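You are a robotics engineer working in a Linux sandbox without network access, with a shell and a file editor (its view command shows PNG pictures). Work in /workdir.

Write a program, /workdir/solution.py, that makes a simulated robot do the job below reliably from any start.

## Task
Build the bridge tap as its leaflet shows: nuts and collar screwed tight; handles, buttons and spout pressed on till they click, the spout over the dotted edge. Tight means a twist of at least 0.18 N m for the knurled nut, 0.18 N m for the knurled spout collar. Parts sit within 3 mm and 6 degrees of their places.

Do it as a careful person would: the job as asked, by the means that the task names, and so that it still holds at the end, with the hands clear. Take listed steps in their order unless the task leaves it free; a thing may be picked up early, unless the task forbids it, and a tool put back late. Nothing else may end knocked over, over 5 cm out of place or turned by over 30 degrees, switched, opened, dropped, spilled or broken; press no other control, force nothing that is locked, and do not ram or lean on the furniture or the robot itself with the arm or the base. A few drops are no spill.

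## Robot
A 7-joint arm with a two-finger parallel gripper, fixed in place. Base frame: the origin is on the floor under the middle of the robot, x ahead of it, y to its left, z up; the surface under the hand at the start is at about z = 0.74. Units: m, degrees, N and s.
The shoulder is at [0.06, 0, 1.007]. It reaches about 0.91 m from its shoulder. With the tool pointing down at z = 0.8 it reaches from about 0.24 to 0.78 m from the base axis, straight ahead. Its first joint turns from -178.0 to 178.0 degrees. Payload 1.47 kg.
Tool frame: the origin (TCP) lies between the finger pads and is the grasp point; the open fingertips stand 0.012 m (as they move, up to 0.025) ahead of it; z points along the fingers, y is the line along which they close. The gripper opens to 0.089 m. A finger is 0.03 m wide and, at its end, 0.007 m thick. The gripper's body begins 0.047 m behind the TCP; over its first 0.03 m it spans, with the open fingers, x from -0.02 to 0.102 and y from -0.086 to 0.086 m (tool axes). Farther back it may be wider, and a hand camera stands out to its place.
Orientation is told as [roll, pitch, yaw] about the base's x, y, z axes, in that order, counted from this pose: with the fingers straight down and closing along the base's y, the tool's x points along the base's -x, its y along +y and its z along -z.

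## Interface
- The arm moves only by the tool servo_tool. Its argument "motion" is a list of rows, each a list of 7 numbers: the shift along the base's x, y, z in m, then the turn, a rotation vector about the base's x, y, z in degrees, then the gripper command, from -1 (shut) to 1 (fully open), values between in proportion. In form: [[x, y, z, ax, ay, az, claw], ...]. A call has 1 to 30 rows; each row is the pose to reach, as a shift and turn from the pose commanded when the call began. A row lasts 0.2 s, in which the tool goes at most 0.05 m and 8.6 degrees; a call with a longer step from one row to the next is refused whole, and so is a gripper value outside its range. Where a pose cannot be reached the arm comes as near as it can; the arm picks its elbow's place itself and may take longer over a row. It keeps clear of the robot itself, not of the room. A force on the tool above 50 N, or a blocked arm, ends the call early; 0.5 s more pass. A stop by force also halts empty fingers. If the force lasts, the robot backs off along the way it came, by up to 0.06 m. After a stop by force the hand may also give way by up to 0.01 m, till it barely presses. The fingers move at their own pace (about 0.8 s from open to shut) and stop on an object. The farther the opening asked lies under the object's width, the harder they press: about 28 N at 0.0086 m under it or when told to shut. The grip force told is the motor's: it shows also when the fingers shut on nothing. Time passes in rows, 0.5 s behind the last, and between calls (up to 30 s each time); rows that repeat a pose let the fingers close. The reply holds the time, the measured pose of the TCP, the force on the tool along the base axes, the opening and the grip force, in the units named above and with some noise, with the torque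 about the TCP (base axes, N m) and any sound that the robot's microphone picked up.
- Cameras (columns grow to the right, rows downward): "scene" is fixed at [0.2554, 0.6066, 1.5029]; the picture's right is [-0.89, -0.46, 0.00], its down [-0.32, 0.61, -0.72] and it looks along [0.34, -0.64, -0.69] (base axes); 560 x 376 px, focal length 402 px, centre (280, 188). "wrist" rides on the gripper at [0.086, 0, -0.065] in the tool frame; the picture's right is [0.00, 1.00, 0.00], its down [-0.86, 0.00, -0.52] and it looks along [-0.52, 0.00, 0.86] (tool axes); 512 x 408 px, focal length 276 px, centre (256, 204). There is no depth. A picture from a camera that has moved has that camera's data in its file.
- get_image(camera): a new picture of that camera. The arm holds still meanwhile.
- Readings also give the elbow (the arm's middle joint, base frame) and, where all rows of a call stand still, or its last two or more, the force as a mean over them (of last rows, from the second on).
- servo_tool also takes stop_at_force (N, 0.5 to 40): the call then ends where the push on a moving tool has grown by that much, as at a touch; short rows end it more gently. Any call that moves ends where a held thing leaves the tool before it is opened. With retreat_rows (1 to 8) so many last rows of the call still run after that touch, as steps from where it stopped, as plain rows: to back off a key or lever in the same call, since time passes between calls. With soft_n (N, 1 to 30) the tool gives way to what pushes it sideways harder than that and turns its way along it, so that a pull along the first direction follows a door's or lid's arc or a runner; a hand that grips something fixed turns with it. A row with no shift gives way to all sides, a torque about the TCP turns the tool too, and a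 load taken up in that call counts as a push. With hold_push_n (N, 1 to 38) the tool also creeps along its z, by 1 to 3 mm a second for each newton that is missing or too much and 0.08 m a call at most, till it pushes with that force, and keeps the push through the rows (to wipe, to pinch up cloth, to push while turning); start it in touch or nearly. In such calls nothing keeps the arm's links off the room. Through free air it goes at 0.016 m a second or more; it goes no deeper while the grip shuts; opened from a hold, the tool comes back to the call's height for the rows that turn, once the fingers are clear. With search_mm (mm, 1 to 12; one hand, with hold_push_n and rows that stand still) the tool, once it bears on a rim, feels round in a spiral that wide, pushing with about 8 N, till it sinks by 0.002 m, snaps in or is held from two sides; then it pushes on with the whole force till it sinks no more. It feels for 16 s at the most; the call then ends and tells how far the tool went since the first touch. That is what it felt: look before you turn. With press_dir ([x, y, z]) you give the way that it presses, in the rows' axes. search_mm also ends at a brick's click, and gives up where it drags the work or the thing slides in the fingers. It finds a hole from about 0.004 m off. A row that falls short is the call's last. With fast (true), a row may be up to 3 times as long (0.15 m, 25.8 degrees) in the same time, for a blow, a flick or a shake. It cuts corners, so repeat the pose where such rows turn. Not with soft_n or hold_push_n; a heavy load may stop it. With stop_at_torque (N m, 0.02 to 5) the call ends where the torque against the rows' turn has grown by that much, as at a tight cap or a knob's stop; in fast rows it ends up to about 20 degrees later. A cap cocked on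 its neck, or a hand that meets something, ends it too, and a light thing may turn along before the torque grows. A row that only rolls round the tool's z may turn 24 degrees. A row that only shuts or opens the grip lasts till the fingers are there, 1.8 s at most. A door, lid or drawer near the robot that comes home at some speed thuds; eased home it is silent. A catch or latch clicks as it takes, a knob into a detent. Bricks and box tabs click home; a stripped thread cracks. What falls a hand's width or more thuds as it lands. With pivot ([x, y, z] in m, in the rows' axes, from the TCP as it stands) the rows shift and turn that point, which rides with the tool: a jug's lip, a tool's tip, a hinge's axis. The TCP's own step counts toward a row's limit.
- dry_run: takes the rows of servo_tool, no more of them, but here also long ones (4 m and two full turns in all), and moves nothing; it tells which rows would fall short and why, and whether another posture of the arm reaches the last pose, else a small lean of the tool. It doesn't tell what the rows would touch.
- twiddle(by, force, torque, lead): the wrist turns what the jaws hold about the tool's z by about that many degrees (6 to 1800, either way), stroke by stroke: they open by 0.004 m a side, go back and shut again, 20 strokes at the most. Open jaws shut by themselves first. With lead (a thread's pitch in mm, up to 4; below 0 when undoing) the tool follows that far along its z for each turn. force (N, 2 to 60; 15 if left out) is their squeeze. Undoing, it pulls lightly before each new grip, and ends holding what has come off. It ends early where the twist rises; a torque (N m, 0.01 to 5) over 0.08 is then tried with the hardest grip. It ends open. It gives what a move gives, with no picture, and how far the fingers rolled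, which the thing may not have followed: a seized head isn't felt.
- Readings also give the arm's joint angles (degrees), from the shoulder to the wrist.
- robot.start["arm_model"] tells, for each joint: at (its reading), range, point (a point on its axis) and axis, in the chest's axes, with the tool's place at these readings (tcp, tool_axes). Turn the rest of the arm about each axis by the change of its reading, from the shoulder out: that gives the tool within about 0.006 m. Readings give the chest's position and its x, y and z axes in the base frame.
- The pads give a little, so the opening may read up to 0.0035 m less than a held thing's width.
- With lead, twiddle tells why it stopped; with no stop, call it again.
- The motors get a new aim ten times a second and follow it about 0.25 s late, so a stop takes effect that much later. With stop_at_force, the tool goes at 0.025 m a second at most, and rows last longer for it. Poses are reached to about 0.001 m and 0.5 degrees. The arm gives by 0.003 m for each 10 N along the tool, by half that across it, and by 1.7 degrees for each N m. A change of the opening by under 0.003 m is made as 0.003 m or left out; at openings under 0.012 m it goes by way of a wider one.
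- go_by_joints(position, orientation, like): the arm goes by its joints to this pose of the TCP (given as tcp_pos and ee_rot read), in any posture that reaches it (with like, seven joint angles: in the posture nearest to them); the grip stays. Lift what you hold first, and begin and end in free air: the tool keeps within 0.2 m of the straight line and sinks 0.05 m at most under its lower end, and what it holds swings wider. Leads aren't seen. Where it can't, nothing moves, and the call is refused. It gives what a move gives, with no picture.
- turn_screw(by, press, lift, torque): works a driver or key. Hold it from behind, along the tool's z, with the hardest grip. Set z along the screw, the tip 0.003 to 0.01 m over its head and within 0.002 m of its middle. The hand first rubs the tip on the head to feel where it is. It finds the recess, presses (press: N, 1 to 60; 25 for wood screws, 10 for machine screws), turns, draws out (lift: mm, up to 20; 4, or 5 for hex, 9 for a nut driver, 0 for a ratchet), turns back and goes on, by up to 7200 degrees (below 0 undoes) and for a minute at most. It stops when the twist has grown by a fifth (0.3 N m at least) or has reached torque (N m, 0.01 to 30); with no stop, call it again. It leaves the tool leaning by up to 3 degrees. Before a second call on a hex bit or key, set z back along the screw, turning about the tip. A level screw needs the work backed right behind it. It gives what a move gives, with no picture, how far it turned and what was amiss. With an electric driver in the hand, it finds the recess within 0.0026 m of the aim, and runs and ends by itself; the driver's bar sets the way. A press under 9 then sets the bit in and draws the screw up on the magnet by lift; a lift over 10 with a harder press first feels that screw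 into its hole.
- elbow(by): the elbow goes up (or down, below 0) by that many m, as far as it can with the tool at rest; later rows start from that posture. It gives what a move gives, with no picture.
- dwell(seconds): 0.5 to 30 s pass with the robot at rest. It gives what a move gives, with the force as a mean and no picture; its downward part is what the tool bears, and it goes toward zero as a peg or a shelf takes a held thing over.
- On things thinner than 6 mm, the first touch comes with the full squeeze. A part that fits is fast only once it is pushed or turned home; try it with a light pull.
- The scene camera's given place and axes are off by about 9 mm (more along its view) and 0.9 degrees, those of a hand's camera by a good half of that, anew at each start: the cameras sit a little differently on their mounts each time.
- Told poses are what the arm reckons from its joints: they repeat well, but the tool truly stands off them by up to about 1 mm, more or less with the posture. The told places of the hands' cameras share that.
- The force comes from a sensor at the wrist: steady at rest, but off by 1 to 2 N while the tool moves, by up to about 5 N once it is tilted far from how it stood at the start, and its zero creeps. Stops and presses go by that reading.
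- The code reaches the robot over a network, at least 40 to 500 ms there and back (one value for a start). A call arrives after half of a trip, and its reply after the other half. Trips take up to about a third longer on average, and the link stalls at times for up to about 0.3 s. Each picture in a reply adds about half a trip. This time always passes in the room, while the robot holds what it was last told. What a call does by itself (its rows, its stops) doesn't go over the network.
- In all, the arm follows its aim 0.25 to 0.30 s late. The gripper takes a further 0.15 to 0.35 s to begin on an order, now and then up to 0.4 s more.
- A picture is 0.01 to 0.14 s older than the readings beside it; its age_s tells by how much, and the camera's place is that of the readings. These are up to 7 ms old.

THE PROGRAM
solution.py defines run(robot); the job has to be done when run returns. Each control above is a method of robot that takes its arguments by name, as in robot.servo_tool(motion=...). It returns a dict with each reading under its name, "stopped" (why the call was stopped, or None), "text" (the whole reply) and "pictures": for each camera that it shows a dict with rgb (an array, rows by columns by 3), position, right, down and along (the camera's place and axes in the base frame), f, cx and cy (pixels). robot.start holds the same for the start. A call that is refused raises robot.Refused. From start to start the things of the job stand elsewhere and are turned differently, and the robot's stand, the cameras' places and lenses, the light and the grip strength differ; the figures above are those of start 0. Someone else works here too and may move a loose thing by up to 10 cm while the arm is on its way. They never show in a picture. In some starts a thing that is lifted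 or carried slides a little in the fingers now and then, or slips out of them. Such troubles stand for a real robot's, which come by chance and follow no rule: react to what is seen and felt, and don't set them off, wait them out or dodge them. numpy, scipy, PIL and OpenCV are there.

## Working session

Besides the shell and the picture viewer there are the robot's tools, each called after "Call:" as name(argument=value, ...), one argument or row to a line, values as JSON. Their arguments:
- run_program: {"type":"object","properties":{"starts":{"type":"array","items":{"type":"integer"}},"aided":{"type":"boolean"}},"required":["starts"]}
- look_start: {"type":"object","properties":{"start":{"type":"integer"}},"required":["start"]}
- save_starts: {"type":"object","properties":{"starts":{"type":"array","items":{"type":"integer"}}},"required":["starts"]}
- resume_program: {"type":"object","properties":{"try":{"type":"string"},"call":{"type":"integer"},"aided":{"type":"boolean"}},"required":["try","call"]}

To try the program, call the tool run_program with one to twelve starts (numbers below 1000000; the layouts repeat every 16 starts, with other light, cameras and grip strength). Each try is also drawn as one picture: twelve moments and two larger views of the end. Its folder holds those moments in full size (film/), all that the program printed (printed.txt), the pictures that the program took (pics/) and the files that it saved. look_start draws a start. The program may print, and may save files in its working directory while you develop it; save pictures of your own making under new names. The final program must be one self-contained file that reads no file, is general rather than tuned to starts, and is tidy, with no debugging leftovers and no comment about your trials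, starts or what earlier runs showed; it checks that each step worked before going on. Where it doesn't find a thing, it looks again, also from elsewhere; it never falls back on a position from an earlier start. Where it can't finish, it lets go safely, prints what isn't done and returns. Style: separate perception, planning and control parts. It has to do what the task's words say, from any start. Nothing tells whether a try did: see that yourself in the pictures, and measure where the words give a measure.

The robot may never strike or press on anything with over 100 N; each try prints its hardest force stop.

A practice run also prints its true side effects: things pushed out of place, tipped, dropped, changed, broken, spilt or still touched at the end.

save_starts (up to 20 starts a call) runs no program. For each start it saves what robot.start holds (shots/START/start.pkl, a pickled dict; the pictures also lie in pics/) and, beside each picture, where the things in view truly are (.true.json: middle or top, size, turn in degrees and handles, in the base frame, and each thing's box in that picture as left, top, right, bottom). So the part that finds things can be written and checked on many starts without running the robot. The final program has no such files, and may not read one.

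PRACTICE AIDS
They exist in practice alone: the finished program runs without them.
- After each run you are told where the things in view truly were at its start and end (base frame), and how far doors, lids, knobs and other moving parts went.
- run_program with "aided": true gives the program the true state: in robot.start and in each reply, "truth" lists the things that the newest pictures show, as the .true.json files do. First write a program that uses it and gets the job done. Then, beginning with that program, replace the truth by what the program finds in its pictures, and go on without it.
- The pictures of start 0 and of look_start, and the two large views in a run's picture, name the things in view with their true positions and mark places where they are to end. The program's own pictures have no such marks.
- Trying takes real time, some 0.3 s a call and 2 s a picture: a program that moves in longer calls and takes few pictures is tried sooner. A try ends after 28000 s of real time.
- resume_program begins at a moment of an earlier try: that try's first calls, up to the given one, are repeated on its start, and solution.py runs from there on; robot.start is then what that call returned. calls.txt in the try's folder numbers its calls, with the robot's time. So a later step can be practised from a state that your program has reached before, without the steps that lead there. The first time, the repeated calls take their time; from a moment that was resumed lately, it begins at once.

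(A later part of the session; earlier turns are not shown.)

```bash
cd /workdir/src; cat 80_observer.py 90_job.py
```

```text
class Observer:
    """Takes the camera to where it can see, and keeps the scene up to date."""

    OVERVIEW = [(0, 0), (-0.1, -0.3), (0.12, -0.3), (0.16, 0), (0.12, 0.28), (-0.1, 0.3), (-0.14, 0)]

    def __init__(self, mover):
        self.mover = mover
        self.arm, self.paths, self.scene = mover.arm, mover.paths, mover.scene
        self.camera = Camera()
        self.slip_at_grip = None

    def snap(self):
        return View(self.arm.picture(), self.camera, self.arm.pose, self.arm.opening)

    def look(self, target, distance, slant, count=1, subject=None, earlier=()):
        """Pictures of the target from up to `count` different sides, with the fingers opened out of the way."""
        views, sights = [], [unit(target - position(view.pose)) for view in earlier]
        for _ in range(count + 2):
            points = self.arm.points() if self.arm.held else np.concatenate([self.arm.points(), hand_points(FULL_OPENING)])
            tool = self.paths.viewpoint(target, distance, points, self.arm.joints, sights, slant, subject)
            if tool is None:
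                break
            sights.append(unit(target - apply(tool, CAMERA_PLACE[None])[0]))
            if self.paths.route(self.arm.joints, tool, self.arm.points(), self.scene.solids()) is not None:
                self.mover.travel(tool)
                if not self.arm.held and self.arm.asked_opening < FULL_OPENING:
                    self.arm.open_to(FULL_OPENING)
                views.append(self.snap())
            if len(views) == count:
                break
        return views

    def look_over(self, frame, places, distance):
        return [view for x, y in places for view in self.look(position(frame @ shift(x, y)), distance, 5)]

    def survey(self):
        """Finds the tap, then everything around it, and calibrates the camera on the way."""
        self.arm.rise(max(0, self.scene.unknown_below + 0.07 - self.arm.pose[2, 3]))
        self.scene.body, views = self._find_body()
        views += self.look_over(self.scene.body, self.OVERVIEW, 0.4)
        self.scene.body, _ = fit_body(views, self.scene.body, (6, 4, 2), (0.008, 0.008, 0.008, 3))
        self.scene.map_fixtures(views)
        self.scene.unknown_below = self.scene.board[2, 3] + 0.06
        near = self.look(position(self.scene.body @ shift(z=0.11)), 0.18, 33, 3)
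        for side, slant in product((RED_SIDE, BLUE_SIDE), (10, 35)):
            near += self.look(position(self.scene.body @ shift(0, side * MM, 0.11)), 0.15, slant, earlier=near[-3:])
        self.scene.body, share = calibrate(self.camera, near, self.scene.body)
        if share < 0.3:
            raise Setback("the pictures of the tap's body don't agree")
        self.scene.map_fixtures(views)
        self.scene.map_parts(views)
        self.scene.unknown_below = 0

    def _find_body(self):
        """Looks first where the scene camera points, then all over the arm's reach."""
        fixed = self.arm.robot.start["pictures"]["scene"]
        eye, along = np.array(fixed["position"]), np.array(fixed["along"])
        first = eye + along * (NOMINAL_BOARD_HEIGHT - eye[2]) / along[2]
        ring = position(turn(Z, [0, -30, 30, -60, 60, -15, 15, -45, 45]) @ shift(0.62, 0, NOMINAL_BOARD_HEIGHT))
        views = []
        for target in [first, first, *ring]:
            views += self.look(target, 0.4, 15, earlier=views[-1:])
            body = find_body(views[-3:], NOMINAL_BOARD_HEIGHT)
            if body is not None:
                return body, views
        raise Setback("the tap's body is not to be seen")

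    def find(self, kind):
        """A loose part of that kind, looked at from close by just now."""
        for spread in (1, 1.6, None):
            for _ in range(8):
                likely = [part for part in self.scene.loose if part.kind is kind
                          or not part.views and part.evidence.get(kind, 0) > 0.5 * part.evidence.get(part.kind, 0)]
                if not likely:
                    break
                part = self.inspect(min(likely, key=lambda part: (
                    part.kind is not kind, tilt_of(part.pose) / 300 + norm(part.middle - self.paths.kinematics.shoulder))))
                if part and part.kind is kind:
                    return part
            if spread:
                self.sweep(spread)
        raise Unfinished(f"no {kind.name} is to be found")

    def sweep(self, spread):
        """Looks over the board and its surroundings once more, from lower down."""
        lengthwise = np.linspace(-0.34, 0.34, 5) * np.sqrt(spread)
        places = [(-0.12 * spread, y) for y in lengthwise] + [(0.11, y) for y in lengthwise[::-1]]
        self.scene.map_parts(self.look_over(self.scene.board, places, 0.26 * np.sqrt(spread)))

    def inspect(self, guess):
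        """Looks at a part from three sides; returns what truly lies there, if anything does."""
        if guess.kind is SPOUT:
            return self._inspect_spout(guess)
        views = self.look(guess.middle, 0.16, 30, 3, guess)
        if not views:
            raise Setback(f"the camera can't get near the {guess.kind.name}")
        self.scene.loose.remove(guess)
        part = self.scene.identify(views, guess.middle)
        if part:
            part.views = views
            self.scene.refine(part, views)
            self.scene.loose.append(part)
        self.scene.map_parts(views)
        return part if part in self.scene.loose else None

    def _inspect_spout(self, spout):
        """The spout is looked for where it was last, and then as lying farther and farther around there."""
        for reach in (0, 0.14, 0.28):
            if reach:
                views = self.look(spout.middle, 0.3 + reach / 2, 15, 3, spout)
                spout.pose, _ = recognise_spout(views, spout.middle * [1, 1, 0] + self.scene.board[2, 3] * Z,
                                                self.scene.ground(), reach)
            spout.views = self.look(spout.middle, 0.26, 45 if spout.stands else 25, 3, spout)
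            before = spout.pose
            self.scene.refine(spout, spout.views)
            if fit_part(SPOUT, spout.views, spout.pose, [1e-4] * 6, [1.5], self.scene.standing(spout))[1] > 0.25:
                self.scene.loose = [part for part in self.scene.loose
                                    if part is spout or distance_to(spout.solids, part.middle) > 0.005]
                return spout
            spout.pose = before
        raise Unfinished("the spout is not to be found")

    def search_below(self, lost):
        """Looks from well above for a part that has left the fingers."""
        spot = lost.middle * [1, 1, 0] + (self.scene.board[2, 3] + 0.01) * Z
        if lost.kind is SPOUT:
            self.scene.loose.append(Part(SPOUT, shift_by(spot) @ turn(X, 90) @ shift_by(-SPOUT.shape.middle)))
        else:
            self.scene.map_parts(self.look(spot, 0.3, 15, 3))

    def confirm(self, part):
        """A last look at a part from the standoff: it must still be there."""
        view = self.snap()
        shown = [evidence(part.kind.shape, part.pose[None], each, 0.001)[0] for each in [view] + part.views]
        if view.shows(part.middle[None], self.scene.standing(part))[0] and shown[0] < 0.3 * np.mean(shown[1:]):
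            if part.kind is not SPOUT:
                self.scene.loose.remove(part)
                self.scene.map_parts([view])
            raise Setback(f"the {part.kind.name} is no longer where it was")
        self.scene.refine(part, part.views + [view])

    def locate_body(self, view):
        """Refines the body's pose on one picture, taken from the posture in which the arm is to work."""
        hiding = [solid for part in self.scene.mounted for solid in moved(part.solids, self.scene.body)]
        if self.arm.held:
            hiding += moved(self.arm.held.solids, view.tool)
        body, share = fit_body([view], self.scene.body, (4, 3, 2, 1.5), (0.002, 0.002, 0.0001, 0.5), hiding)
        if share < 0.3:
            raise Setback("the tap's body is not where it was")
        self.scene.body = body

    def note_grip(self):
        """Looks at the part just gripped, so that later pictures can be compared with this one."""
        self.slip_at_grip, _ = fit_slip(self.arm.held, self.snap(), np.zeros(2))

    def locate_held(self, view):
        """Finds how the held part has slipped in the fingers; it must still be held straight and well."""
        held = self.arm.held
        slide, swing = find_slip(held, view, self.slip_at_grip)[0] - self.slip_at_grip
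        if abs(swing) * held.kind.height < 0.05:
            swing = 0
        held.pose = slipped(held.pose, view.opening, np.array([slide, swing]))
        if abs(swing) > 9 or abs(slide) > 0.008:
            raise Setback(f"the {held.kind.name} has slipped in the fingers")

# ======================================================================================
# Job
# ======================================================================================

LET_GO, PRESS, CLICK, SCREW = "let go", "press", "click", "screw"


@dataclass(eq=False)
class Step:
    """One part to mount. Measures are in millimetres; heights are those of the part's foot over the board."""
    kind: Kind
    side: float
    tips: float          # how high above its foot the fingertips take the part
    brink: float         # where it would stand on top instead of going in or over
    entered: float       # below which it is surely going in or over
    home: float
    fastening: str
    yaw: float = 0.0

    @property
    def name(self):
        return f"{self.kind.name} ({ {RED_SIDE: 'red side', MIDDLE: 'middle', BLUE_SIDE: 'blue side'}[self.side]})"

    @property
    def place(self):
        return shift(0, self.side * MM, self.home * MM) @ turn(Z, self.yaw)


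def both_sides(red_kind, blue_kind, *measures):
    return [Step(red_kind, RED_SIDE, *measures), Step(blue_kind, BLUE_SIDE, *measures)]


LEAFLET = [*both_sides(SEAT, SEAT, 4.5, 114, 111.5, 82, LET_GO),
           *both_sides(RED_CARTRIDGE, BLUE_CARTRIDGE, 32, 114, 110, 92, PRESS),
           *both_sides(NUT, NUT, 2, 113.5, 111.3, 104, SCREW),
           *both_sides(SHROUD, SHROUD, 3, 117, 104, 100, LET_GO),
           *both_sides(HANDLE, HANDLE, 23.5, 146, 143, 130, CLICK),
           *both_sides(RED_BUTTON, BLUE_BUTTON, 6.5, 158, 155.8, 152, CLICK),
           Step(BUSH, MIDDLE, 6.5, 124, 124, 119, PRESS),
           Step(COLLAR, MIDDLE, 8, 123, 120.8, 114, SCREW),
           Step(SPOUT, MIDDLE, 0, 135, 131, 95, CLICK, yaw=180)]


class Builder:
    """Works through the leaflet."""

    TRIES = 6
    HOVER = 0.04
    TIGHT = 0.26           # N m, with a margin over what the task asks
    THREAD_PITCH = 1.5     # mm
    PECKS = np.concatenate([[np.zeros(3)]] + [radius * MM * turn(Z, np.arange(count) * 360 / count)[:, :3, 0]
                                              for radius, count in ((0.8, 6), (1.6, 10), (2.5, 12))])

    def __init__(self, robot):
        kinematics = Kinematics(robot.start)
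        self.scene = Scene()
        self.arm = Arm(robot, kinematics)
        self.paths = Pathfinder(kinematics, self.scene)
        self.grasps = GraspPlanner(self.paths)
        self.mover = Mover(self.arm, self.paths)
        self.observer = Observer(self.mover)
        self.to_do = list(LEAFLET)

    def build(self):
        self.keep_trying(self.observer.survey)
        while self.to_do:
            step = self.to_do[0]
            self.keep_trying(self.mount, step)
            print(f"mounted: {step.name}")
            self.to_do.pop(0)

    def keep_trying(self, action, *arguments):
        for _ in range(self.TRIES):
            try:
                return action(*arguments)
            except Setback as setback:
                print(f"trying again, as {setback}")
                self.recover()
        raise Unfinished("too many tries went wrong")

    def recover(self):
        """Gets the hand clear and empty, and looks for anything that it has lost."""
        for _ in range(3):
            try:
                if self.arm.held:
                    self.arm.check_hold()
                    self.arm.rise(0.03)
                    self.lay_aside()
                else:
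                    self.arm.open_to(self.arm.opening + 0.008)
                    self.arm.withdraw(0.04)
                lost, self.arm.lost = self.arm.lost, None
                return lost and self.observer.search_below(lost)
            except Setback as setback:
                print(f"while getting clear, {setback}")
        raise Unfinished("the hand can't get clear")

    def lay_aside(self):
        held = self.arm.held
        attitude = turn(X, 90) @ shift(y=0.012) if held.kind is SPOUT else np.eye(4)
        place = self.grasps.free_place(held.kind, attitude, replace(self.arm.grasp, pose=inverse(held.pose)))
        if place is None:
            raise Unfinished(f"there is no room to put the {held.kind.name} down")
        self.carry_to(place)

    def mount(self, step):
        self.fetch(step)
        line = self.hover_over(step)
        self.insert(step, line)
        self.fasten(step, line)
        self.scene.mounted.append(Part(step.kind, step.place))
        self.verify(step)

    # Fetching

    def fetch(self, step):
        """Gets the step's part into the hand, first standing it within easy reach if need be."""
        for _ in range(6):
            part = self.observer.find(step.kind)
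            if step.kind is SPOUT:
                grasp = self.grasps.slanted(part, self.scene.body @ step.place)
            else:
                grasp = self.grasps.upright(part, step.tips * MM, self.arm.joints) if part.stands else None
            if grasp:
                return self.pick(part, grasp)
            self.restand(part)
        raise Setback(f"the {step.kind.name} won't stand")

    def pick(self, part, grasp):
        self.arm.open_to(grasp.opening)
        self.mover.travel(part.pose @ grasp.pose @ shift(z=-GraspPlanner.STANDOFF))
        self.observer.confirm(part)
        self.mover.take(part, grasp)
        self.observer.note_grip()
        self.mover.lift()

    def restand(self, part):
        """Puts the part, or else a thing that is in the way of it, down on open ground."""
        plan = self.grasps.restanding(part)
        if plan is None:
            part = self.observer.inspect(self.hindrance(part))
            plan = part and self.grasps.restanding(part)
        if plan is None:
            raise Setback("a part that is in the way can't be moved")
        grasp, place = plan
        self.pick(part, grasp)
        self.carry_to(place)

    def hindrance(self, part):
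        """The loose thing without which the part could be taken."""
        loose = self.scene.loose
        others = [other for other in loose if other is not part
                  and distance_to(other.solids, part.middle, 1) < (0.3 if other.kind is SPOUT else 0.07)]
        try:
            for other in sorted(others, key=lambda other: other.kind is SPOUT):
                self.scene.loose = [each for each in loose if each is not other]
                if self.grasps.restanding(part):
                    return other
        finally:
            self.scene.loose = loose
        raise Unfinished(f"the {part.kind.name} is out of reach")

    def carry_to(self, place):
        self.mover.travel(shift(z=GraspPlanner.STANDOFF) @ place @ inverse(self.arm.held.pose))
        self.mover.put_down(place)

    # Mounting

    def hover_over(self, step):
        """Brings the held part over its place; returns the tool pose at which the part would be home."""
        lift = (step.brink - step.home) * MM + self.HOVER
        sunk = self.release_height(step) - step.home * MM
        place = self.grasps.mounting_pose(step.kind, self.arm.grasp, shift(z=sunk) @ self.scene.body @ step.place,
                                          lift - sunk, self.arm.joints)
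        if place is None:
            raise Setback(f"the hand has no room to mount the {step.name}")
        place = inverse(self.scene.body) @ shift(z=-sunk) @ place
        self.mover.travel(shift(z=lift) @ self.scene.body @ place @ self.arm.grasp.pose)
        view = self.observer.snap()
        self.observer.locate_held(view)
        self.observer.locate_body(view)
        return self.scene.body @ place @ inverse(self.arm.held.pose)

    @staticmethod
    def release_height(step):
        """How low the fingers can bring the part: one that goes into a socket drops the rest of the way."""
        return (step.brink - step.tips if step.kind is SEAT else step.home) * MM

    def insert(self, step, home):
        """Lowers the part into or over its socket, trying a little to the sides where it stands on the brink."""
        self.arm.clicked = False
        brink = shift(z=(step.brink - step.home) * MM) @ home
        entered = home[2, 3] + (step.entered - step.home) * MM
        lowest = home[2, 3] + self.release_height(step) - step.home * MM - 0.002
        self.arm.settle(placed_at(home, position(home) + (self.arm.pose[2, 3] - home[2, 3]) * Z))
        if self.arm.steer(shift(z=0.006) @ brink, 0.004, guard=4, hold=3):
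            raise Setback(f"the {step.kind.name} touched too early")
        for peck in self.PECKS:
            self.arm.settle(shift_by(peck + 0.002 * Z) @ brink)
            self.arm.feel_down(self.arm.pose[2, 3] - lowest, 0.0015)
            self.arm.check_hold()
            if self.arm.pose[2, 3] < entered:
                return
            self.arm.slide(shift(z=brink[2, 3] + 0.002 - self.arm.pose[2, 3]) @ self.arm.aim, 0.004, hold=3)
        raise Setback(f"the {step.kind.name} won't go on")

    def fasten(self, step, home):
        opening = self.arm.grasp.opening
        if step.fastening == SCREW:
            self.arm.screw(self.TIGHT, self.THREAD_PITCH, 8)
        else:
            if step.fastening != LET_GO:
                self.arm.press(38 if step.kind is SPOUT else 30, home[2, 3] - (0.012 if step.kind is SPOUT else 0.003))
            self.arm.open_to(opening)
        self.arm.withdraw(GraspPlanner.STANDOFF)
        if step.fastening in (PRESS, CLICK) and not self.arm.clicked and step.kind is not SPOUT:
            self.press_on_top(step)

    def press_on_top(self, step):
        """Presses a part home with the shut fingertips; tells by how much it then stands too high."""
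        top = position(self.scene.body @ step.place) + (step.kind.height + tip_reach(0)) * Z
        self.arm.open_to(0)
        self.arm.settle(placed_at(self.arm.pose, top + 0.025 * Z))
        self.arm.feel_down(0.027)
        self.arm.press(40, top[2] - 0.003)
        excess = self.arm.pose[2, 3] - top[2]
        self.arm.withdraw(0.03)
        return excess

    def verify(self, step):
        target = apply(self.scene.body @ step.place, step.kind.shape.middle[None])[0]
        self.observer.look(target, 0.25 if step.kind is SPOUT else 0.16, 10 if step.kind in (SEAT, BUSH) else 40, 2)


def run(robot):
    builder = Builder(robot)
    try:
        builder.build()
    except Unfinished as reason:
        print(f"stopped, as {reason}; not done: {', '.join(step.name for step in builder.to_do)}")
```

```bash
cd /workdir/dev; cat harness.py base.py data.py ed.py sm.py t_held.py t_plan.py; cat ../solution.py
```

```text
# development wrapper: runs src/*.py with tracing and saves every view
import sys,glob,pickle,time,traceback,functools,os
G=globals()
for f in sorted(glob.glob('/workdir/src/*.py')): exec(compile(open(f).read(),f,'exec'),G)
np.set_printoptions(precision=1,suppress=True,linewidth=200)
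S=dict(shots=[],b=None,truth={},calls=0,depth=0)
def fmt(v):
    if isinstance(v,Part): return '<%s %s tilt %.0f %s>'%(v.kind.name,(v.middle*1e3).round(1),tilt_of(v.pose),' '.join('%s:%.0f'%(k.name[-4:],e) for k,e in sorted(v.evidence.items(),key=lambda x:-x[1])[:2]))
    if isinstance(v,(Step,Kind)): return v.name
    if isinstance(v,Grasp): return '<g w%.0f/%.0f lean %.0f>'%(v.width*1e3,v.opening*1e3,lean_of(v.pose))
    if isinstance(v,View): return 'view'
    if isinstance(v,np.ndarray) and v.shape==(4,4): return '%s t%.0f y%.0f'%((position(v)*1e3).round(1),tilt_of(v),yaw_of(v))
    if isinstance(v,np.ndarray): return '' if v.size==7 else str((v*1e3).round(1))
    if isinstance(v,(tuple,list)): return '('+', '.join(map(fmt,v))+')'
    if isinstance(v,float): return '%.4f'%v
    return str(v)
def state():
    a=S['b'].arm; r=a.reading
    return 'tcp %s w%.1f F%s'%((position(a.pose)*1e3).round(1),a.opening*1e3,a.force.round(0))
def trace(cls,name,st=False):
    f=getattr(cls,name)
    @functools.wraps(f)
    def g(self,*a,**k):
        t=time.process_time(); c=S['calls']
        try: r=f(self,*a,**k)
        except (Setback,Unfinished) as e:
            print('#%d %ds %s(%s) !! %s | %s'%(S['calls'],S['b'].arm.reading['time_s'],name,', '.join(map(fmt,a)),e,state())); raise
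        print('#%d %ds %s(%s) -> %s %s%s'%(S['calls'],S['b'].arm.reading['time_s'],name,', '.join(map(fmt,a)),fmt(r) if r is not None else '',state() if st else '',' cpu%.0f'%(time.process_time()-t) if time.process_time()-t>4 else '')); return r
    setattr(cls,name,g)
for n in('feel_down','press','screw','grip'): trace(Arm,n,True)
for n in('upright','restanding','slanted'): trace(GraspPlanner,n)
for n in('inspect','sweep','survey','search_below'): trace(Observer,n)
for n in('hover_over','hindrance','press_on_top'): trace(Builder,n)
trace(Mover,'put_down',True)
_snap=Observer.snap
def snap(self):
    v=_snap(self); fr=[f.name for f in traceback.extract_stack() if '/src/' in f.filename]; b=S['b']
    tag=[n for n in fr if n not in('look','look_over','keep_trying','build','run','mount','fetch')]
    S['shots'].append(dict(S['pic'],tag='/'.join(tag),tool=v.tool,opening=v.opening,truth=S['last_truth'],step=len(LEAFLET)-len(b.to_do),corr=self.camera.correction.copy(),body=b.scene.body,call=S['calls'],
        held=b.arm.held and (b.arm.held.kind.name,b.arm.held.pose.copy()),joints=b.arm.joints)); return v
Observer.snap=snap
TN={'valve seat':'seat','red cartridge':'red tap','blue cartridge':'blue tap','knurled nut':'nut','valve shroud':'shroud','cross handle':'handle','red button':'red index','blue button':'blue index','spout bush':'bush','spout collar':'collar','spout':'swan'}
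def true_near(p,name=None):
    T=[t for t in S['last_truth'] or [] if not t['name'].startswith('tap ') and (name is None or TN[name] in t['name'])]
    if not T: return 'true ?'
    t=min(T,key=lambda t:norm(np.array(t['centre'])-p)); return ' TRUE %s d%s tilt %s yaw %s'%(t['name'] if name is None else '',((np.array(t['centre'])-p)*1e3).round(1),t.get('tilt'),t.get('yaw'))
def after(cls,name,msg):
    f=getattr(cls,name)
    def g(self,*a,**k):
        b=S['b']; pre=(b.scene.body,b.arm.held and b.arm.held.pose.copy())
        try: return f(self,*a,**k)
        finally: print('   ',name,msg(b,pre,*a))
    setattr(cls,name,g)
K=np.array([1e3,1e3,1e3,1,1,1])
after(Observer,'locate_body',lambda b,pre,v:step_between(pre[0],b.scene.body)*K)
after(Observer,'locate_held',lambda b,pre,v:'%s ref %s %s'%(step_between(pre[1],b.arm.held.pose)*K,b.observer.slip_at_grip*[1e3,1],true_near(apply(v.tool,b.arm.held.middle[None])[0],b.arm.held.kind.name)))
after(Observer,'confirm',lambda b,pre,p:fmt(p)+true_near(p.middle))
after(Builder,'verify',lambda b,pre,s:true_near(apply(b.scene.body@s.place,s.kind.shape.middle[None])[0],s.kind.name))
class Spy:
    def __init__(s,r): s.r=r; s.start=r.start; s.Refused=r.Refused
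    def __getattr__(s,n):
        def g(**k):
            S['calls']+=1
            try: r=getattr(s.r,n)(**k)
            except s.r.Refused as e: print('   REFUSED',n,str(e)[:200]); raise
            if n=='get_image': S['pic']=r['pictures']['wrist']; S['last_truth']=r.get('truth')
            h=[l for l in r['text'].splitlines() if l.startswith('heard') or 'out of reach' in l]
            if h or (r.get('stopped') and 'as much as was asked' not in r['stopped']): print('   #%d'%S['calls'],n,r.get('stopped'),h,r.get('fingers rolled',''))
            return r
        return g
FIRST=G.get('FIRST',0); VERBOSE=G.get('VERBOSE',())
_survey=Observer.survey
def survey(self):
    _survey(self); b=S['b']
    while len(LEAFLET)-len(b.to_do)<FIRST:
        st=b.to_do.pop(0); b.scene.mounted.append(Part(st.kind,st.place))
Observer.survey=survey
_slide=Arm.slide
def slide(self,*a,**k):
    r=_slide(self,*a,**k)
    if sys._getframe(1).f_code.co_name in VERBOSE: print('      ',sys._getframe(1).f_code.co_name,state(),np.round(self.reading['wrist_torque'],2).tolist())
    return r
Arm.slide=slide
_init=Builder.__init__
def init(self,robot): _init(self,robot); S['b']=self
Builder.__init__=init
_run=run
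def run(robot):
    out=sys.stdout; sys.stdout=open('log.txt','w',buffering=1); err=''
    try: _run(Spy(robot))
    except Exception as e: traceback.print_exc(file=sys.stdout); err=repr(e)
    finally:
        pickle.dump(dict(shots=S['shots'],start=robot.start),open('data.pkl','wb')); sys.stdout=out
        L=open('log.txt').read().splitlines(); print('mounted',sum(l.startswith('mounted') for l in L),'retries',sum(l.startswith('trying') for l in L),[l[:100] for l in L if l.startswith('stopped')],err)
import sys,glob,time,pickle
sys.path.insert(0,'/workdir/dev')
def _load(names,g):
    for f in sorted(glob.glob('/workdir/src/*.py')):
        if int(f.split('/')[-1][:2]) in names: exec(compile(open(f).read(),f,'exec'),g)
_load(range(100),globals())
from data import *
np.set_printoptions(precision=3,suppress=True,linewidth=170)
def views(d,cam,tag): return [View(s,cam,s['tool'],s['opening']) for s in d['shots'] if s['tag'].startswith(tag)]
def overlay(v,c,pts,half=.034,n=260,g=.75):
    C=v.pose; z=unit(c-position(C)); x=unit(np.cross(z,Z)); y=np.cross(z,x)
    a,b=np.meshgrid(np.linspace(-half,half,n),np.linspace(-half,half,n))
    im=cv2.remap(v.rgb,v.project(c+a[...,None]*x+b[...,None]*y).astype('f4'),None,cv2.INTER_CUBIC); im=(255*np.clip(im,0,1)**g).astype('u1')
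    for P,col in pts:
        r=P-position(C); r=r*(norm(c-position(C))/(r@z))[:,None]; uv=(np.c_[r@x,r@y]+half)/(2*half)*(n-1)
        for u in uv: cv2.circle(im,tuple(np.round(u*16).astype(int).tolist()),10,col,-1,cv2.LINE_AA,4)
    return im
KIND={'valve seat':SEAT,'red tap cartridge':RED_CARTRIDGE,'blue tap cartridge':BLUE_CARTRIDGE,'knurled nut':NUT,'valve shroud':SHROUD,'cross handle':HANDLE,'red index button':RED_BUTTON,'blue index button':BLUE_BUTTON,'spout bush':BUSH,'knurled spout collar':COLLAR}
def calibrated(l):
    d=load(l); cam=Camera(); cam.correction,d['body']=pickle.load(open('/workdir/v/cal.pkl','rb'))[l]; return d,cam
def truth_at(s,t):
    "the true entry for part t when picture s was taken (it may have been moved)"
    c=[u for u in s['truth'] if u['name']==t['name'] and norm(np.subtract(u['centre'],t['centre']))<.003]
    return c[0] if c else None
def ground_of(B): return [s.moved(B) for s in(box((-900,900),(-900,900),(-112,-12)),box((-125,125),(-370,370),(-40,0)),box((-54,54),(-129,129),(0,50)))]
def show(v,k,T,half=.034,n=200):
    o=k.shape.outline(position(inverse(T)@v.pose)); return overlay(v,apply(T,k.shape.middle[None])[0],[(apply(T,o.points),(0,255,0))],half,n)
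import glob,pickle,numpy as np,cv2
def load(l): return pickle.load(open(glob.glob(f'/workdir/runs/01[5-7]_start{32+l}/data.pkl')[0],'rb'))
def sheet(ims,cols,path='/workdir/v/a.png',gamma=1):
    h=max(i.shape[0] for i in ims); w=max(i.shape[1] for i in ims); ims=[np.pad(i,((0,h-i.shape[0]),(0,w-i.shape[1]),(0,0))) for i in ims]
    ims+= [ims[0]*0]*(-len(ims)%cols)
    im=np.vstack([np.hstack(ims[i:i+cols]) for i in range(0,len(ims),cols)])
    cv2.imwrite(path,(255*(im[...,::-1]/255.)**gamma).astype('u1'))
def crop(s,c,half=.034,n=240,corr=np.eye(4)):
    C=np.eye(4); C[:3,:3]=np.c_[s['right'],s['down'],s['along']]; C[:3,3]=s['position']; C=C@corr
    z=np.array(c)-C[:3,3]; z/=np.linalg.norm(z); x=np.cross(z,[0,0,1.]); x/=np.linalg.norm(x); y=np.cross(z,x)
    a,b=np.meshgrid(np.linspace(-half,half,n),np.linspace(-half,half,n)); P=(np.array(c)+a[...,None]*x+b[...,None]*y-C[:3,3])@C[:3,:3]
    return cv2.remap(s['rgb'],(P[...,0]/P[...,2]*s['f']+255.5).astype('f4'),(P[...,1]/P[...,2]*s['f']+203.5).astype('f4'),cv2.INTER_CUBIC)
def sub(path,a,b):
    path='/workdir/'+path; s=open(path).read(); assert s.count(a)==1,(path,s.count(a),a); open(path,'w').write(s.replace(a,b))
def between(path,a,b,new):
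    "replace from the start of a up to (not including) b"
    path='/workdir/'+path; s=open(path).read(); assert s.count(a)==1,(path,s.count(a),a); i=s.index(a); j=s.index(b,i+1) if b else len(s); open(path,'w').write(s[:i]+new+s[j:])
"short summary of run logs: python3 sm.py 021"
import sys,glob,re
for f in sorted(glob.glob(f'/workdir/runs/{sys.argv[1]}_start*/log.txt')):
    L=open(f).read().splitlines(); st=int(re.search(r'start(\d+)',f)[1]); print('==',st,'L%d'%(st%16))
    for i,l in enumerate(L):
        m=re.search(r'verify.*d\[(.*?)\] tilt (\d+) yaw (\S+)',l)
        if m:
            d=[float(x) for x in m[1].split()]
            if max(map(abs,d))>1.8 or int(m[2])>2: print('  ',L[i+1][:40],l[10:90])
        elif l.startswith(('trying','while','stopped','Traceback')) or 'REFUSED' in l or 'Error' in l or 'thud' in l or 'crack' in l or 'hindrance' in l: print('  ',i,l[:130])
        m=re.search(r'locate_held \[(.*?)\]',l)
        if m and max(abs(float(x)) for x in m[1].split())>1.5: print('  ',i,l[4:130])
from base import *
KN={k.name:k for k in SMALL_KINDS+[SPOUT]}
def held_shots(paths):
    for p in paths:
        d=pickle.load(open(p,'rb'))
        for s in d['shots']:
            if s['held'] and 'hover' in s['tag']:
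                cam=Camera(); cam.correction=s['corr']
                yield s,View(s,cam,s['tool'],s['opening']),KN[s['held'][0]],s['held'][1]
if __name__=='__main__':
    ims=[]
    for s,v,k,T in list(held_shots(['runs/018_start50/data.pkl'])):
        if s['step'] in (0,2,4,6,8,10,12,13,14):
            ims.append(show(v,k,v.tool@T,.04,330))
    sheet(ims,3)
from base import *
import os
TIPS={SEAT:4.5,RED_CARTRIDGE:32,BLUE_CARTRIDGE:32,NUT:2,SHROUD:3,HANDLE:23,RED_BUTTON:6,BLUE_BUTTON:6,BUSH:6,COLLAR:8}
def scene_of(l):
    d,cam=calibrated(l); V=views(d,cam,'high'); sc=Scene(); sc.body=d['body']; sc.map_fixtures(V); sc.unknown_below=0; f=f'/workdir/v/parts{l}.pkl'
    if not os.path.exists(f):
        out=[]
        for i,t in enumerate(d['parts']):
            k=KIND[t['name']]; W=[v for v,s in zip(views(d,cam,f'close {i} '),[s for s in d['shots'] if s['tag'].startswith(f'close {i} ')]) if truth_at(s,t)]
            if len(W)<2:
                c=np.array(t['centre']); W=sorted([View(s,cam,s['tool'],s['opening']) for s in d['shots'] if truth_at(s,t)],key=lambda v:norm(position(v.pose)-c)); W=[v for v in W if v.shows(c[None],sc.fixtures())[0]][:3]
            p=Part(k,recognise(k,W,np.array(t['centre']),sc.ground())[0]); sc.refine(p,W); out.append((t['name'],p.pose,t['tilt']))
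        pickle.dump(out,open(f,'wb'))
    for n,P,t in pickle.load(open(f,'rb')): sc.loose.append(Part(KIND[n],P)); sc.loose[-1].true_tilt=t
    return d,sc
if __name__=='__main__':
  for l in map(int,sys.argv[1:]):
    d,sc=scene_of(l); kin=Kinematics(d['start']); gp=GraspPlanner(Pathfinder(kin,sc)); J=np.zeros(7); print('layout',l)
    for k in SMALL_KINDS:
        for p in [p for p in sc.loose if p.kind is k]:
            t0=time.time(); msg=''
            for it in range(4):
                g=gp.upright(p,TIPS[k]*MM,J) if p.stands else None
                if g: msg+=' direct'+' TIGHT'*bool(g.opening-g.width<.01); break
                msg+=' [tilt %.0f R %.2f'%(tilt_of(p.pose),norm((p.middle-kin.shoulder)[:2])); r=gp.restanding(p)
                if r is None and sc.loose[0].kind is SPOUT and sc.loose[0].pose[2,3]>0: msg+=' SPOUT AWAY'; r=gp.restanding(sc.loose[0]); msg+=str(r and (position(inverse(sc.board)@r[1]).round(2),lean_of(r[0].pose).round(),position(r[0].pose))); sc.loose[0].pose=r[1]; r=gp.restanding(p)
                if r is None: msg+=' FAIL]'; break
                g,pl=r; loc=apply(inverse(g.pose),k.shape.middle[None])[0]
                msg+=' w%.0f gap%.0f pick %.0f place %.0f ->%.0f aloft %.0f mid(%.0f,%.0f)]'%(g.width*1e3,(g.opening-g.width)*1e3,180-tilt_of(p.pose@g.pose),180-tilt_of(pl@g.pose),tilt_of(pl),gap_under(k,pl[None],sc.ground())[0]*1e3,loc[0]*1e3,(tip_reach(g.width)-loc[2])*1e3)
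                tl=tilt_of(pl); rt=0 if tl<20 else 90 if abs(tl-90)<20 else tl
                pl=placed_at(turn_by(unit(np.cross(axis_of(pl),Z)+1e-9*X)*(tl-rt))@pl,position(pl)); p.pose=shift(z=-gap_under(k,pl[None],sc.ground())[0])@pl
            if 'AWAY' in msg or 'FAIL' in msg or time.time()-t0>3: print('  ',k.name,'(%.0f)'%p.true_tilt,msg,'%.1fs'%(time.time()-t0))
            sc.loose.remove(p)
    t0=time.time(); p=sc.loose[0];  pl=sc.body@shift(z=.095)@turn(Z,180)
    sc.mounted=[Part(HANDLE,shift(0,y*MM,.138)) for y in(90,-90)]+[Part(COLLAR,shift(z=.114))]
    g=gp.slanted(p,pl); print('   spout',None if g is None else (position(g.pose)+axis_of(g.pose)*.02,axis_of(g.pose),g.pose[:3,0]),'%.1fs'%(time.time()-t0))
exec(compile(open('/workdir/dev/harness.py').read(),'/workdir/dev/harness.py','exec'))
```

```bash
cd /workdir/dev; python3 sm.py 021; ls runs/021_start79; 
```

```text
== 64 L0
   50 stopped, as no blue cartridge is to be found; not done: blue cartridge (blue side), knurled nut (red side), knurled nut (blue side
== 65 L1
   132 trying again, as the cross handle is not in the fingers as it should be
   151 trying again, as there is no clear way for the arm
   158 locate_held [-0.7 -0.  -1.7  0.  -3.8  0. ] ref [-0.8  0.7]  TRUE  d[-0.1  0.6 -1.9] tilt 0 yaw -55.0
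   199 #984 2047s hindrance(<spout collar [725.8 224.6 762.3] tilt 0 llar:160 roud:59>) -> <valve shroud [742.6 217.2 775. ] tilt 28 roud
   202 trying again, as a part that is in the way can't be moved
   207 #1005 2106s hindrance(<spout collar [725.6 224.5 762.3] tilt 0 llar:192 roud:91>) -> <spout collar [725.8 224.6 762.3] tilt 0 llar
   210 trying again, as a part that is in the way can't be moved
   215 #1025 2178s hindrance(<spout collar [725.6 224.5 762.3] tilt 0 llar:194 roud:89>) -> <spout collar [725.7 224.4 762.3] tilt 0 llar
   218 trying again, as a part that is in the way can't be moved
   223 #1045 2253s hindrance(<spout collar [725.6 224.4 762.4] tilt 0 llar:200 roud:89>) -> <spout collar [725.6 224.5 762.3] tilt 0 llar
   226 trying again, as a part that is in the way can't be moved
   231 #1065 2329s hindrance(<spout collar [725.4 224.5 762.3] tilt 0 llar:183 roud:95>) -> <spout collar [725.6 224.4 762.4] tilt 0 llar
   234 trying again, as a part that is in the way can't be moved
   239 #1085 2415s hindrance(<spout collar [725.5 224.4 762.3] tilt 0 llar:189 roud:80>) -> <spout collar [725.5 224.5 762.4] tilt 0 llar
   242 trying again, as a part that is in the way can't be moved
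   243 stopped, as too many tries went wrong; not done: spout collar (middle), spout (middle)
== 67 L3
   mounted: valve seat (blue side)   TRUE  d[-0.3 -0.2 24.1] tilt 23 yaw 128.0
   64 trying again, as the red cartridge won't go on
   66 while getting clear, the arm was stopped on its way: the held thing left the tool; the commanded pose is now the measured one
   67 while getting clear, the red cartridge is not in the fingers as it should be
   68    REFUSED go_by_joints it found no way there; nothing moved
   263    REFUSED go_by_joints it found no way there; nothing moved
   264    REFUSED go_by_joints it found no way there; nothing moved
   265    REFUSED go_by_joints it found no way there; nothing moved
   308 trying again, as the spout is no longer where it was
   312 trying again, as the spout is no longer where it was
   316 trying again, as the spout is no longer where it was
   320 trying again, as the spout is no longer where it was
   324 trying again, as the spout is no longer where it was
   328 trying again, as the spout is no longer where it was
   329 stopped, as too many tries went wrong; not done: spout (middle)
== 68 L4
== 69 L5
   15 #108 176s hindrance(<valve seat [ 556.3 -208.1  757. ] tilt 0 seat:106 roud:82>) -> <valve shroud [ 563.6 -187.2  775.5] tilt 30 r
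   17 trying again, as a part that is in the way can't be moved
   59 trying again, as a straight move fell short: stopped in row 4: the arm was blocked; the commanded pose is now the measured one
   67 #379 606s hindrance(<blue cartridge [ 953.  -593.9  762.1] tilt 133 idge:62 tton:27>) !! the blue cartridge is out of reach | tcp 
   68 stopped, as the blue cartridge is out of reach; not done: blue cartridge (blue side), knurled nut (red side), knurled nut (blue si
== 71 L7
   91 trying again, as there is no clear way for the arm
   107 trying again, as the valve shroud is no longer where it was
== 72 L8
   100 #535 993s hindrance(<valve shroud [ 783.1 -276.7  759.3] tilt 20 roud:108 llar:51>) -> <spout [ 727.6 -263.7  862.4] tilt 0 > 
   215    REFUSED go_by_joints it found no way there; nothing moved
   216    REFUSED go_by_joints it found no way there; nothing moved
== 73 L9
   66 trying again, as a straight move fell short: stopped in row 6: the held thing left the tool; the commanded pose is now the measure
   67 while getting clear, the knurled nut is not in the fingers as it should be
   92 trying again, as a straight move fell short: stopped in row 8: the held thing left the tool; the commanded pose is now the measure
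   93 while getting clear, the valve shroud is not in the fingers as it should be
   168 locate_held [ -7.9   0.    4.1   0.  -25.4  -0. ] ref [-0.3 -0. ]  TRUE  d[3.5 0.7 4.9] tilt 0 yaw 96.0
   170 trying again, as the blue button has slipped in the fingers
   mounted: spout bush (middle)   TRUE  d[ 0.8 -0.5 -0.3] tilt 180 yaw 60.0
   221 trying again, as the spout is no longer where it was
   225 trying again, as the spout is no longer where it was
   229 trying again, as the spout is no longer where it was
   233 trying again, as the spout is no longer where it was
   237 trying again, as the spout is no longer where it was
   241 trying again, as the spout is no longer where it was
   242 stopped, as too many tries went wrong; not done: spout (middle)
== 75 L11
   mounted: valve seat (red side)   TRUE  d[-0.2  0.3 -0.3] tilt 180 yaw -176.0
   95 trying again, as the valve shroud is not in the fingers as it should be
   100 trying again, as the valve shroud is no longer where it was
   184 trying again, as the spout bush is not in the fingers as it should be
== 76 L12
   100 #520 1225s hindrance(<valve shroud [ 809.2 -305.9  754.3] tilt 0 roud:158 llar:99>) -> <spout [ 727.9 -314.3  863.3] tilt 0 > 
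   104 trying again, as the spout is no longer where it was
   109 #564 1328s hindrance(<valve shroud [ 809.2 -306.   754.3] tilt 0 roud:154 llar:83>) -> <spout [ 727.9 -314.3  863.2] tilt 0 > 
   217 trying again, as the blue button won't go on
   256 trying again, as the blue button won't go on
   305 locate_held [-0.7 -0.   1.6 -0.  -0.9 -0. ] ref [ 0.4 -0.3]  TRUE  d[-0.2  0.8  0.6] tilt 0 yaw -89.0
   mounted: spout (middle)   TRUE  d[-1.2 -1.9 -0.4] tilt 0 yaw -89.0
== 77 L13
   14 trying again, as there is no clear way for the arm
   103 trying again, as the valve shroud is no longer where it was
   215    REFUSED go_by_joints it found no way there; nothing moved
== 79 L15
   25 #158 254s hindrance(<red cartridge [ 789.5 -193.7  765.9] tilt 0 idge:139 idge:51>) -> <spout [ 728.2 -213.1  861.5] tilt 0 > 
   187 locate_held [ 1.7  0.  -0.7  0.   8.4 -0. ] ref [-0.5 -0.8]  TRUE  d[-0.5 -0.1  0.7] tilt 0 yaw 29.0
   238 stopped, as no spout collar is to be found; not done: spout collar (middle), spout (middle)
calls.txt
data.pkl
film
film.png
log.txt
pics
printed.txt
solution.py
```

```bash
cd /workdir/dev; grep -n "blue button" runs/021_start76/log.txt | head -20; grep -n -A14 "hover_over(blue button" runs/021_start76/log.txt | cut -c1-170 | head -40; grep -n -B3 "hover_over(blue button" runs/021_start76/log.txt | cut -c1-170
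```

```text
175:#880 1953s inspect(<blue button [537.8  87.7 761.8] tilt 3 tton:87 bush:45>) -> <blue button [538.6  87.1 760.9] tilt 0 tton:91 bush:19> 
176:#880 1953s upright(<blue button [538.6  87.1 760.9] tilt 0 tton:91 bush:19>, 0.0065, ) ->  
177:#880 1953s restanding(<blue button [538.6  87.1 760.9] tilt 0 tton:91 bush:19>) -> (<g w21/35 lean 0>, [ 479.9 -309.9  740.8] t0 y-136) 
178:    confirm <blue button [538.6  87.  760.8] tilt 0 tton:91 bush:19> TRUE blue index button d[-0.6 -0.  -0.8] tilt 0 yaw -52.0
179:#893 1981s grip(blue button, <g w21/35 lean 0>) ->  tcp [538.2  92.2 780.6] w20.8 F[0. 0. 0.]
182:#915 2023s inspect(<blue button [ 480.2 -310.1  748.6] tilt 0 tton:inf>) -> <blue button [ 479.7 -309.4  748.9] tilt 0 tton:80 tton:16> 
183:#915 2023s upright(<blue button [ 479.7 -309.4  748.9] tilt 0 tton:80 tton:16>, 0.0065, ) -> <g w21/35 lean 0> 
184:    confirm <blue button [ 479.8 -309.3  748.9] tilt 0 tton:80 tton:16> TRUE blue index button d[-0.8  0.3 -0.9] tilt 0 yaw -179.0
185:#928 2048s grip(blue button, <g w21/35 lean 0>) ->  tcp [ 478.9 -309.2  771.6] w20.8 F[-0.  0. -0.]
188:#934 2058s hover_over(blue button (blue side)) -> [ 640.  -139.2  935.2] t180 y-90 
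218:trying again, as the blue button won't go on
221:#1102 2435s inspect(<blue button [ 480.3 -310.   749.3] tilt 0 tton:inf>) -> <blue button [ 480.5 -309.5  748.8] tilt 0 tton:81 tton:16> 
222:#1102 2435s upright(<blue button [ 480.5 -309.5  748.8] tilt 0 tton:81 tton:16>, 0.0065, ) -> <g w21/35 lean 0> 
223:    confirm <blue button [ 480.5 -309.4  748.8] tilt 0 tton:81 tton:16> TRUE blue index button d[-0.5 -0.6 -0.8] tilt 0 yaw -98.0
224:#1115 2461s grip(blue button, <g w21/35 lean 0>) ->  tcp [ 481.6 -309.4  772.2] w20.5 F[-0.  0. -0.]
227:#1121 2469s hover_over(blue button (blue side)) -> [ 640.  -139.4  937.8] t180 y-90 
257:trying again, as the blue button won't go on
260:#1287 2781s inspect(<blue button [ 479.9 -310.4  751.3] tilt 0 tton:inf>) -> <blue button [ 480.8 -310.6  748.8] tilt 0 tton:79 tton:17> 
261:#1287 2781s upright(<blue button [ 480.8 -310.6  748.8] tilt 0 tton:79 tton:17>, 0.0065, ) -> <g w21/35 lean 0> 
262:    confirm <blue button [ 480.9 -310.5  748.9] tilt 0 tton:79 tton:17> TRUE blue index button d[-0.9 -0.5 -0.9] tilt 0 yaw -18.0
188:#934 2058s hover_over(blue button (blue side)) -> [ 640.  -139.2  935.2] t180 y-90 
189-#942 2076s feel_down(0.0102, 0.0015) -> True tcp [ 639.7 -140.   939.8] w20.8 F[ 1. -1. -1.]
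190-#947 2085s feel_down(0.0095, 0.0015) -> True tcp [ 640.7 -139.5  940.7] w20.8 F[-1.  0.  0.]
191-#952 2094s feel_down(0.0097, 0.0015) -> True tcp [ 640.1 -139.3  940.8] w20.8 F[-1. -0.  0.]
192-#957 2104s feel_down(0.0098, 0.0015) -> True tcp [ 640.3 -139.2  940.7] w20.8 F[-0.  0.  0.]
193-#962 2169s feel_down(0.0097, 0.0015) -> True tcp [ 639.7 -139.6  940.4] w20.8 F[ 0. -0. -0.]
194-#967 2178s feel_down(0.0100, 0.0015) -> True tcp [ 639.6 -139.7  939.9] w20.8 F[ 0. -0. -0.]
195-#972 2188s feel_down(0.0104, 0.0015) -> True tcp [ 640.4 -139.4  940.3] w20.8 F[-0. -0.  0.]
196-#977 2197s feel_down(0.0105, 0.0015) -> True tcp [ 641.3 -139.9  941.1] w20.8 F[-1.  0.  0.]
197-#982 2207s feel_down(0.0104, 0.0015) -> True tcp [ 641.8 -137.8  941.8] w20.8 F[-1.  0.  0.]
198-#987 2216s feel_down(0.0101, 0.0015) -> True tcp [ 640.  -137.3  941.9] w20.8 F[-1.  0.  0.]
199-#992 2225s feel_down(0.0101, 0.0015) -> True tcp [ 639.2 -137.5  941.7] w20.8 F[-0. -0.  0.]
200-#997 2235s feel_down(0.0100, 0.0015) -> True tcp [ 639.2 -137.9  941.9] w20.8 F[-0.  0.  0.]
201-#1002 2244s feel_down(0.0106, 0.0015) -> True tcp [ 638.2 -138.7  941.8] w20.8 F[-1. -0.  0.]
202-#1007 2254s feel_down(0.0099, 0.0015) -> True tcp [ 639.3 -140.   940.4] w20.8 F[ 1. -0.  0.]
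--
227:#1121 2469s hover_over(blue button (blue side)) -> [ 640.  -139.4  937.8] t180 y-90 
228-#1129 2487s feel_down(0.0097, 0.0015) -> True tcp [ 640.2 -139.1  941.7] w20.5 F[-0.  0.  0.]
229-#1133 2495s feel_down(0.0099, 0.0015) -> True tcp [ 640.8 -139.4  945.1] w20.5 F[-1.  0.  0.]
230-#1138 2504s feel_down(0.0104, 0.0015) -> True tcp [ 640.4 -139.   944.4] w20.5 F[-0. -0.  0.]
231-#1143 2514s feel_down(0.0098, 0.0015) -> True tcp [ 639.6 -138.5  941.6] w20.5 F[ 0. -0.  1.]
232-#1148 2523s feel_down(0.0100, 0.0015) -> True tcp [ 639.8 -139.2  944.4] w20.5 F[-0. -0. -0.]
233-#1153 2532s feel_down(0.0103, 0.0015) -> True tcp [ 640.  -140.5  945.9] w20.5 F[-0.  1.  0.]
234-#1158 2542s feel_down(0.0093, 0.0015) -> True tcp [ 640.8 -140.   945.2] w20.5 F[-1.  1.  0.]
235-#1162 2550s feel_down(0.0099, 0.0015) -> True tcp [ 641.2 -139.5  945.4] w20.5 F[-1.  0. -0.]
236-#1167 2559s feel_down(0.0097, 0.0015) -> True tcp [ 640.8 -138.6  945.2] w20.5 F[-1.  0. -0.]
237-#1172 2569s feel_down(0.0102, 0.0015) -> True tcp [ 639.8 -138.5  943.9] w20.5 F[-0. -0. -0.]
238-#1177 2578s feel_down(0.0102, 0.0015) -> True tcp [ 640.4 -138.   945.2] w20.5 F[-0. -0. -0.]
239-#1182 2587s feel_down(0.0097, 0.0015) -> True tcp [ 639.6 -138.6  944.9] w20.5 F[ 0. -0.  0.]
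240-#1187 2596s feel_down(0.0104, 0.0015) -> True tcp [ 639.2 -139.8  945.4] w20.5 F[0. 1. 0.]
241-#1192 2605s feel_down(0.0101, 0.0015) -> True tcp [ 639.1 -140.3  945.6] w20.5 F[0. 1. 1.]
--
266:#1306 2817s hover_over(blue button (blue side)) -> [ 640.5 -139.5  936.6] t180 y-90 
267-#1313 2832s feel_down(0.0097, 0.0015) -> True tcp [ 640.7 -139.7  941.4] w20.8 F[-1. -0.  0.]
268-#1318 2842s feel_down(0.0099, 0.0015) -> True tcp [ 641.4 -140.7  941.4] w20.8 F[-1.  0.  0.]
269-#1323 2851s feel_down(0.0100, 0.0015) -> True tcp [ 641.2 -138.3  942.7] w20.8 F[-0.  0.  0.]
270-#1328 2864s feel_down(0.0098, 0.0015) -> True tcp [ 640.6 -139.4  941.7] w20.8 F[-0. -0.  0.]
271-#1333 2873s feel_down(0.0095, 0.0015) -> True tcp [ 640.8 -140.1  938.1] w20.8 F[-0.  0.  0.]
272-   #1337 servo_tool None ['heard: snap'] 
273-#1338 2884s press(30, 0.9336) ->  tcp [ 640.6 -140.2  936.7] w20.8 F[ 2. -1.  0.]
185-#928 2048s grip(blue button, <g w21/35 lean 0>) ->  tcp [ 478.9 -309.2  771.6] w20.8 F[-0.  0. -0.]
186-    locate_held [-0.   0.  -1.3  0.   0.   0. ] ref [ 0.3 -0. ]  TRUE  d[ 0.1 -0.2 -1.5] tilt 0 yaw -158.0
187-    locate_body [-0.2  0.5 -0.   0.   0.   0.2]
188:#934 2058s hover_over(blue button (blue side)) -> [ 640.  -139.2  935.2] t180 y-90 
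--
224-#1115 2461s grip(blue button, <g w21/35 lean 0>) ->  tcp [ 481.6 -309.4  772.2] w20.5 F[-0.  0. -0.]
225-    locate_held [0.  0.  1.3 0.  0.  0. ] ref [-0.1  0.1]  TRUE  d[ 0.4 -1.  -0.5] tilt 0 yaw -78.0
226-    locate_body [-0.1 -0.2 -0.   0.   0.   0.1]
227:#1121 2469s hover_over(blue button (blue side)) -> [ 640.  -139.4  937.8] t180 y-90 
--
263-#1300 2807s grip(blue button, <g w21/35 lean 0>) ->  tcp [ 480.6 -310.2  772.6] w20.8 F[-0.  0.  0.]
264-    locate_held [0.  0.  0.1 0.  0.  0. ] ref [-0.  -0.3]  TRUE  d[-0.7 -0.8 -1.3] tilt 1 yaw 8.0
265-    locate_body [ 0.4 -0.1 -0.   0.   0.   0.1]
266:#1306 2817s hover_over(blue button (blue side)) -> [ 640.5 -139.5  936.6] t180 y-90 
```

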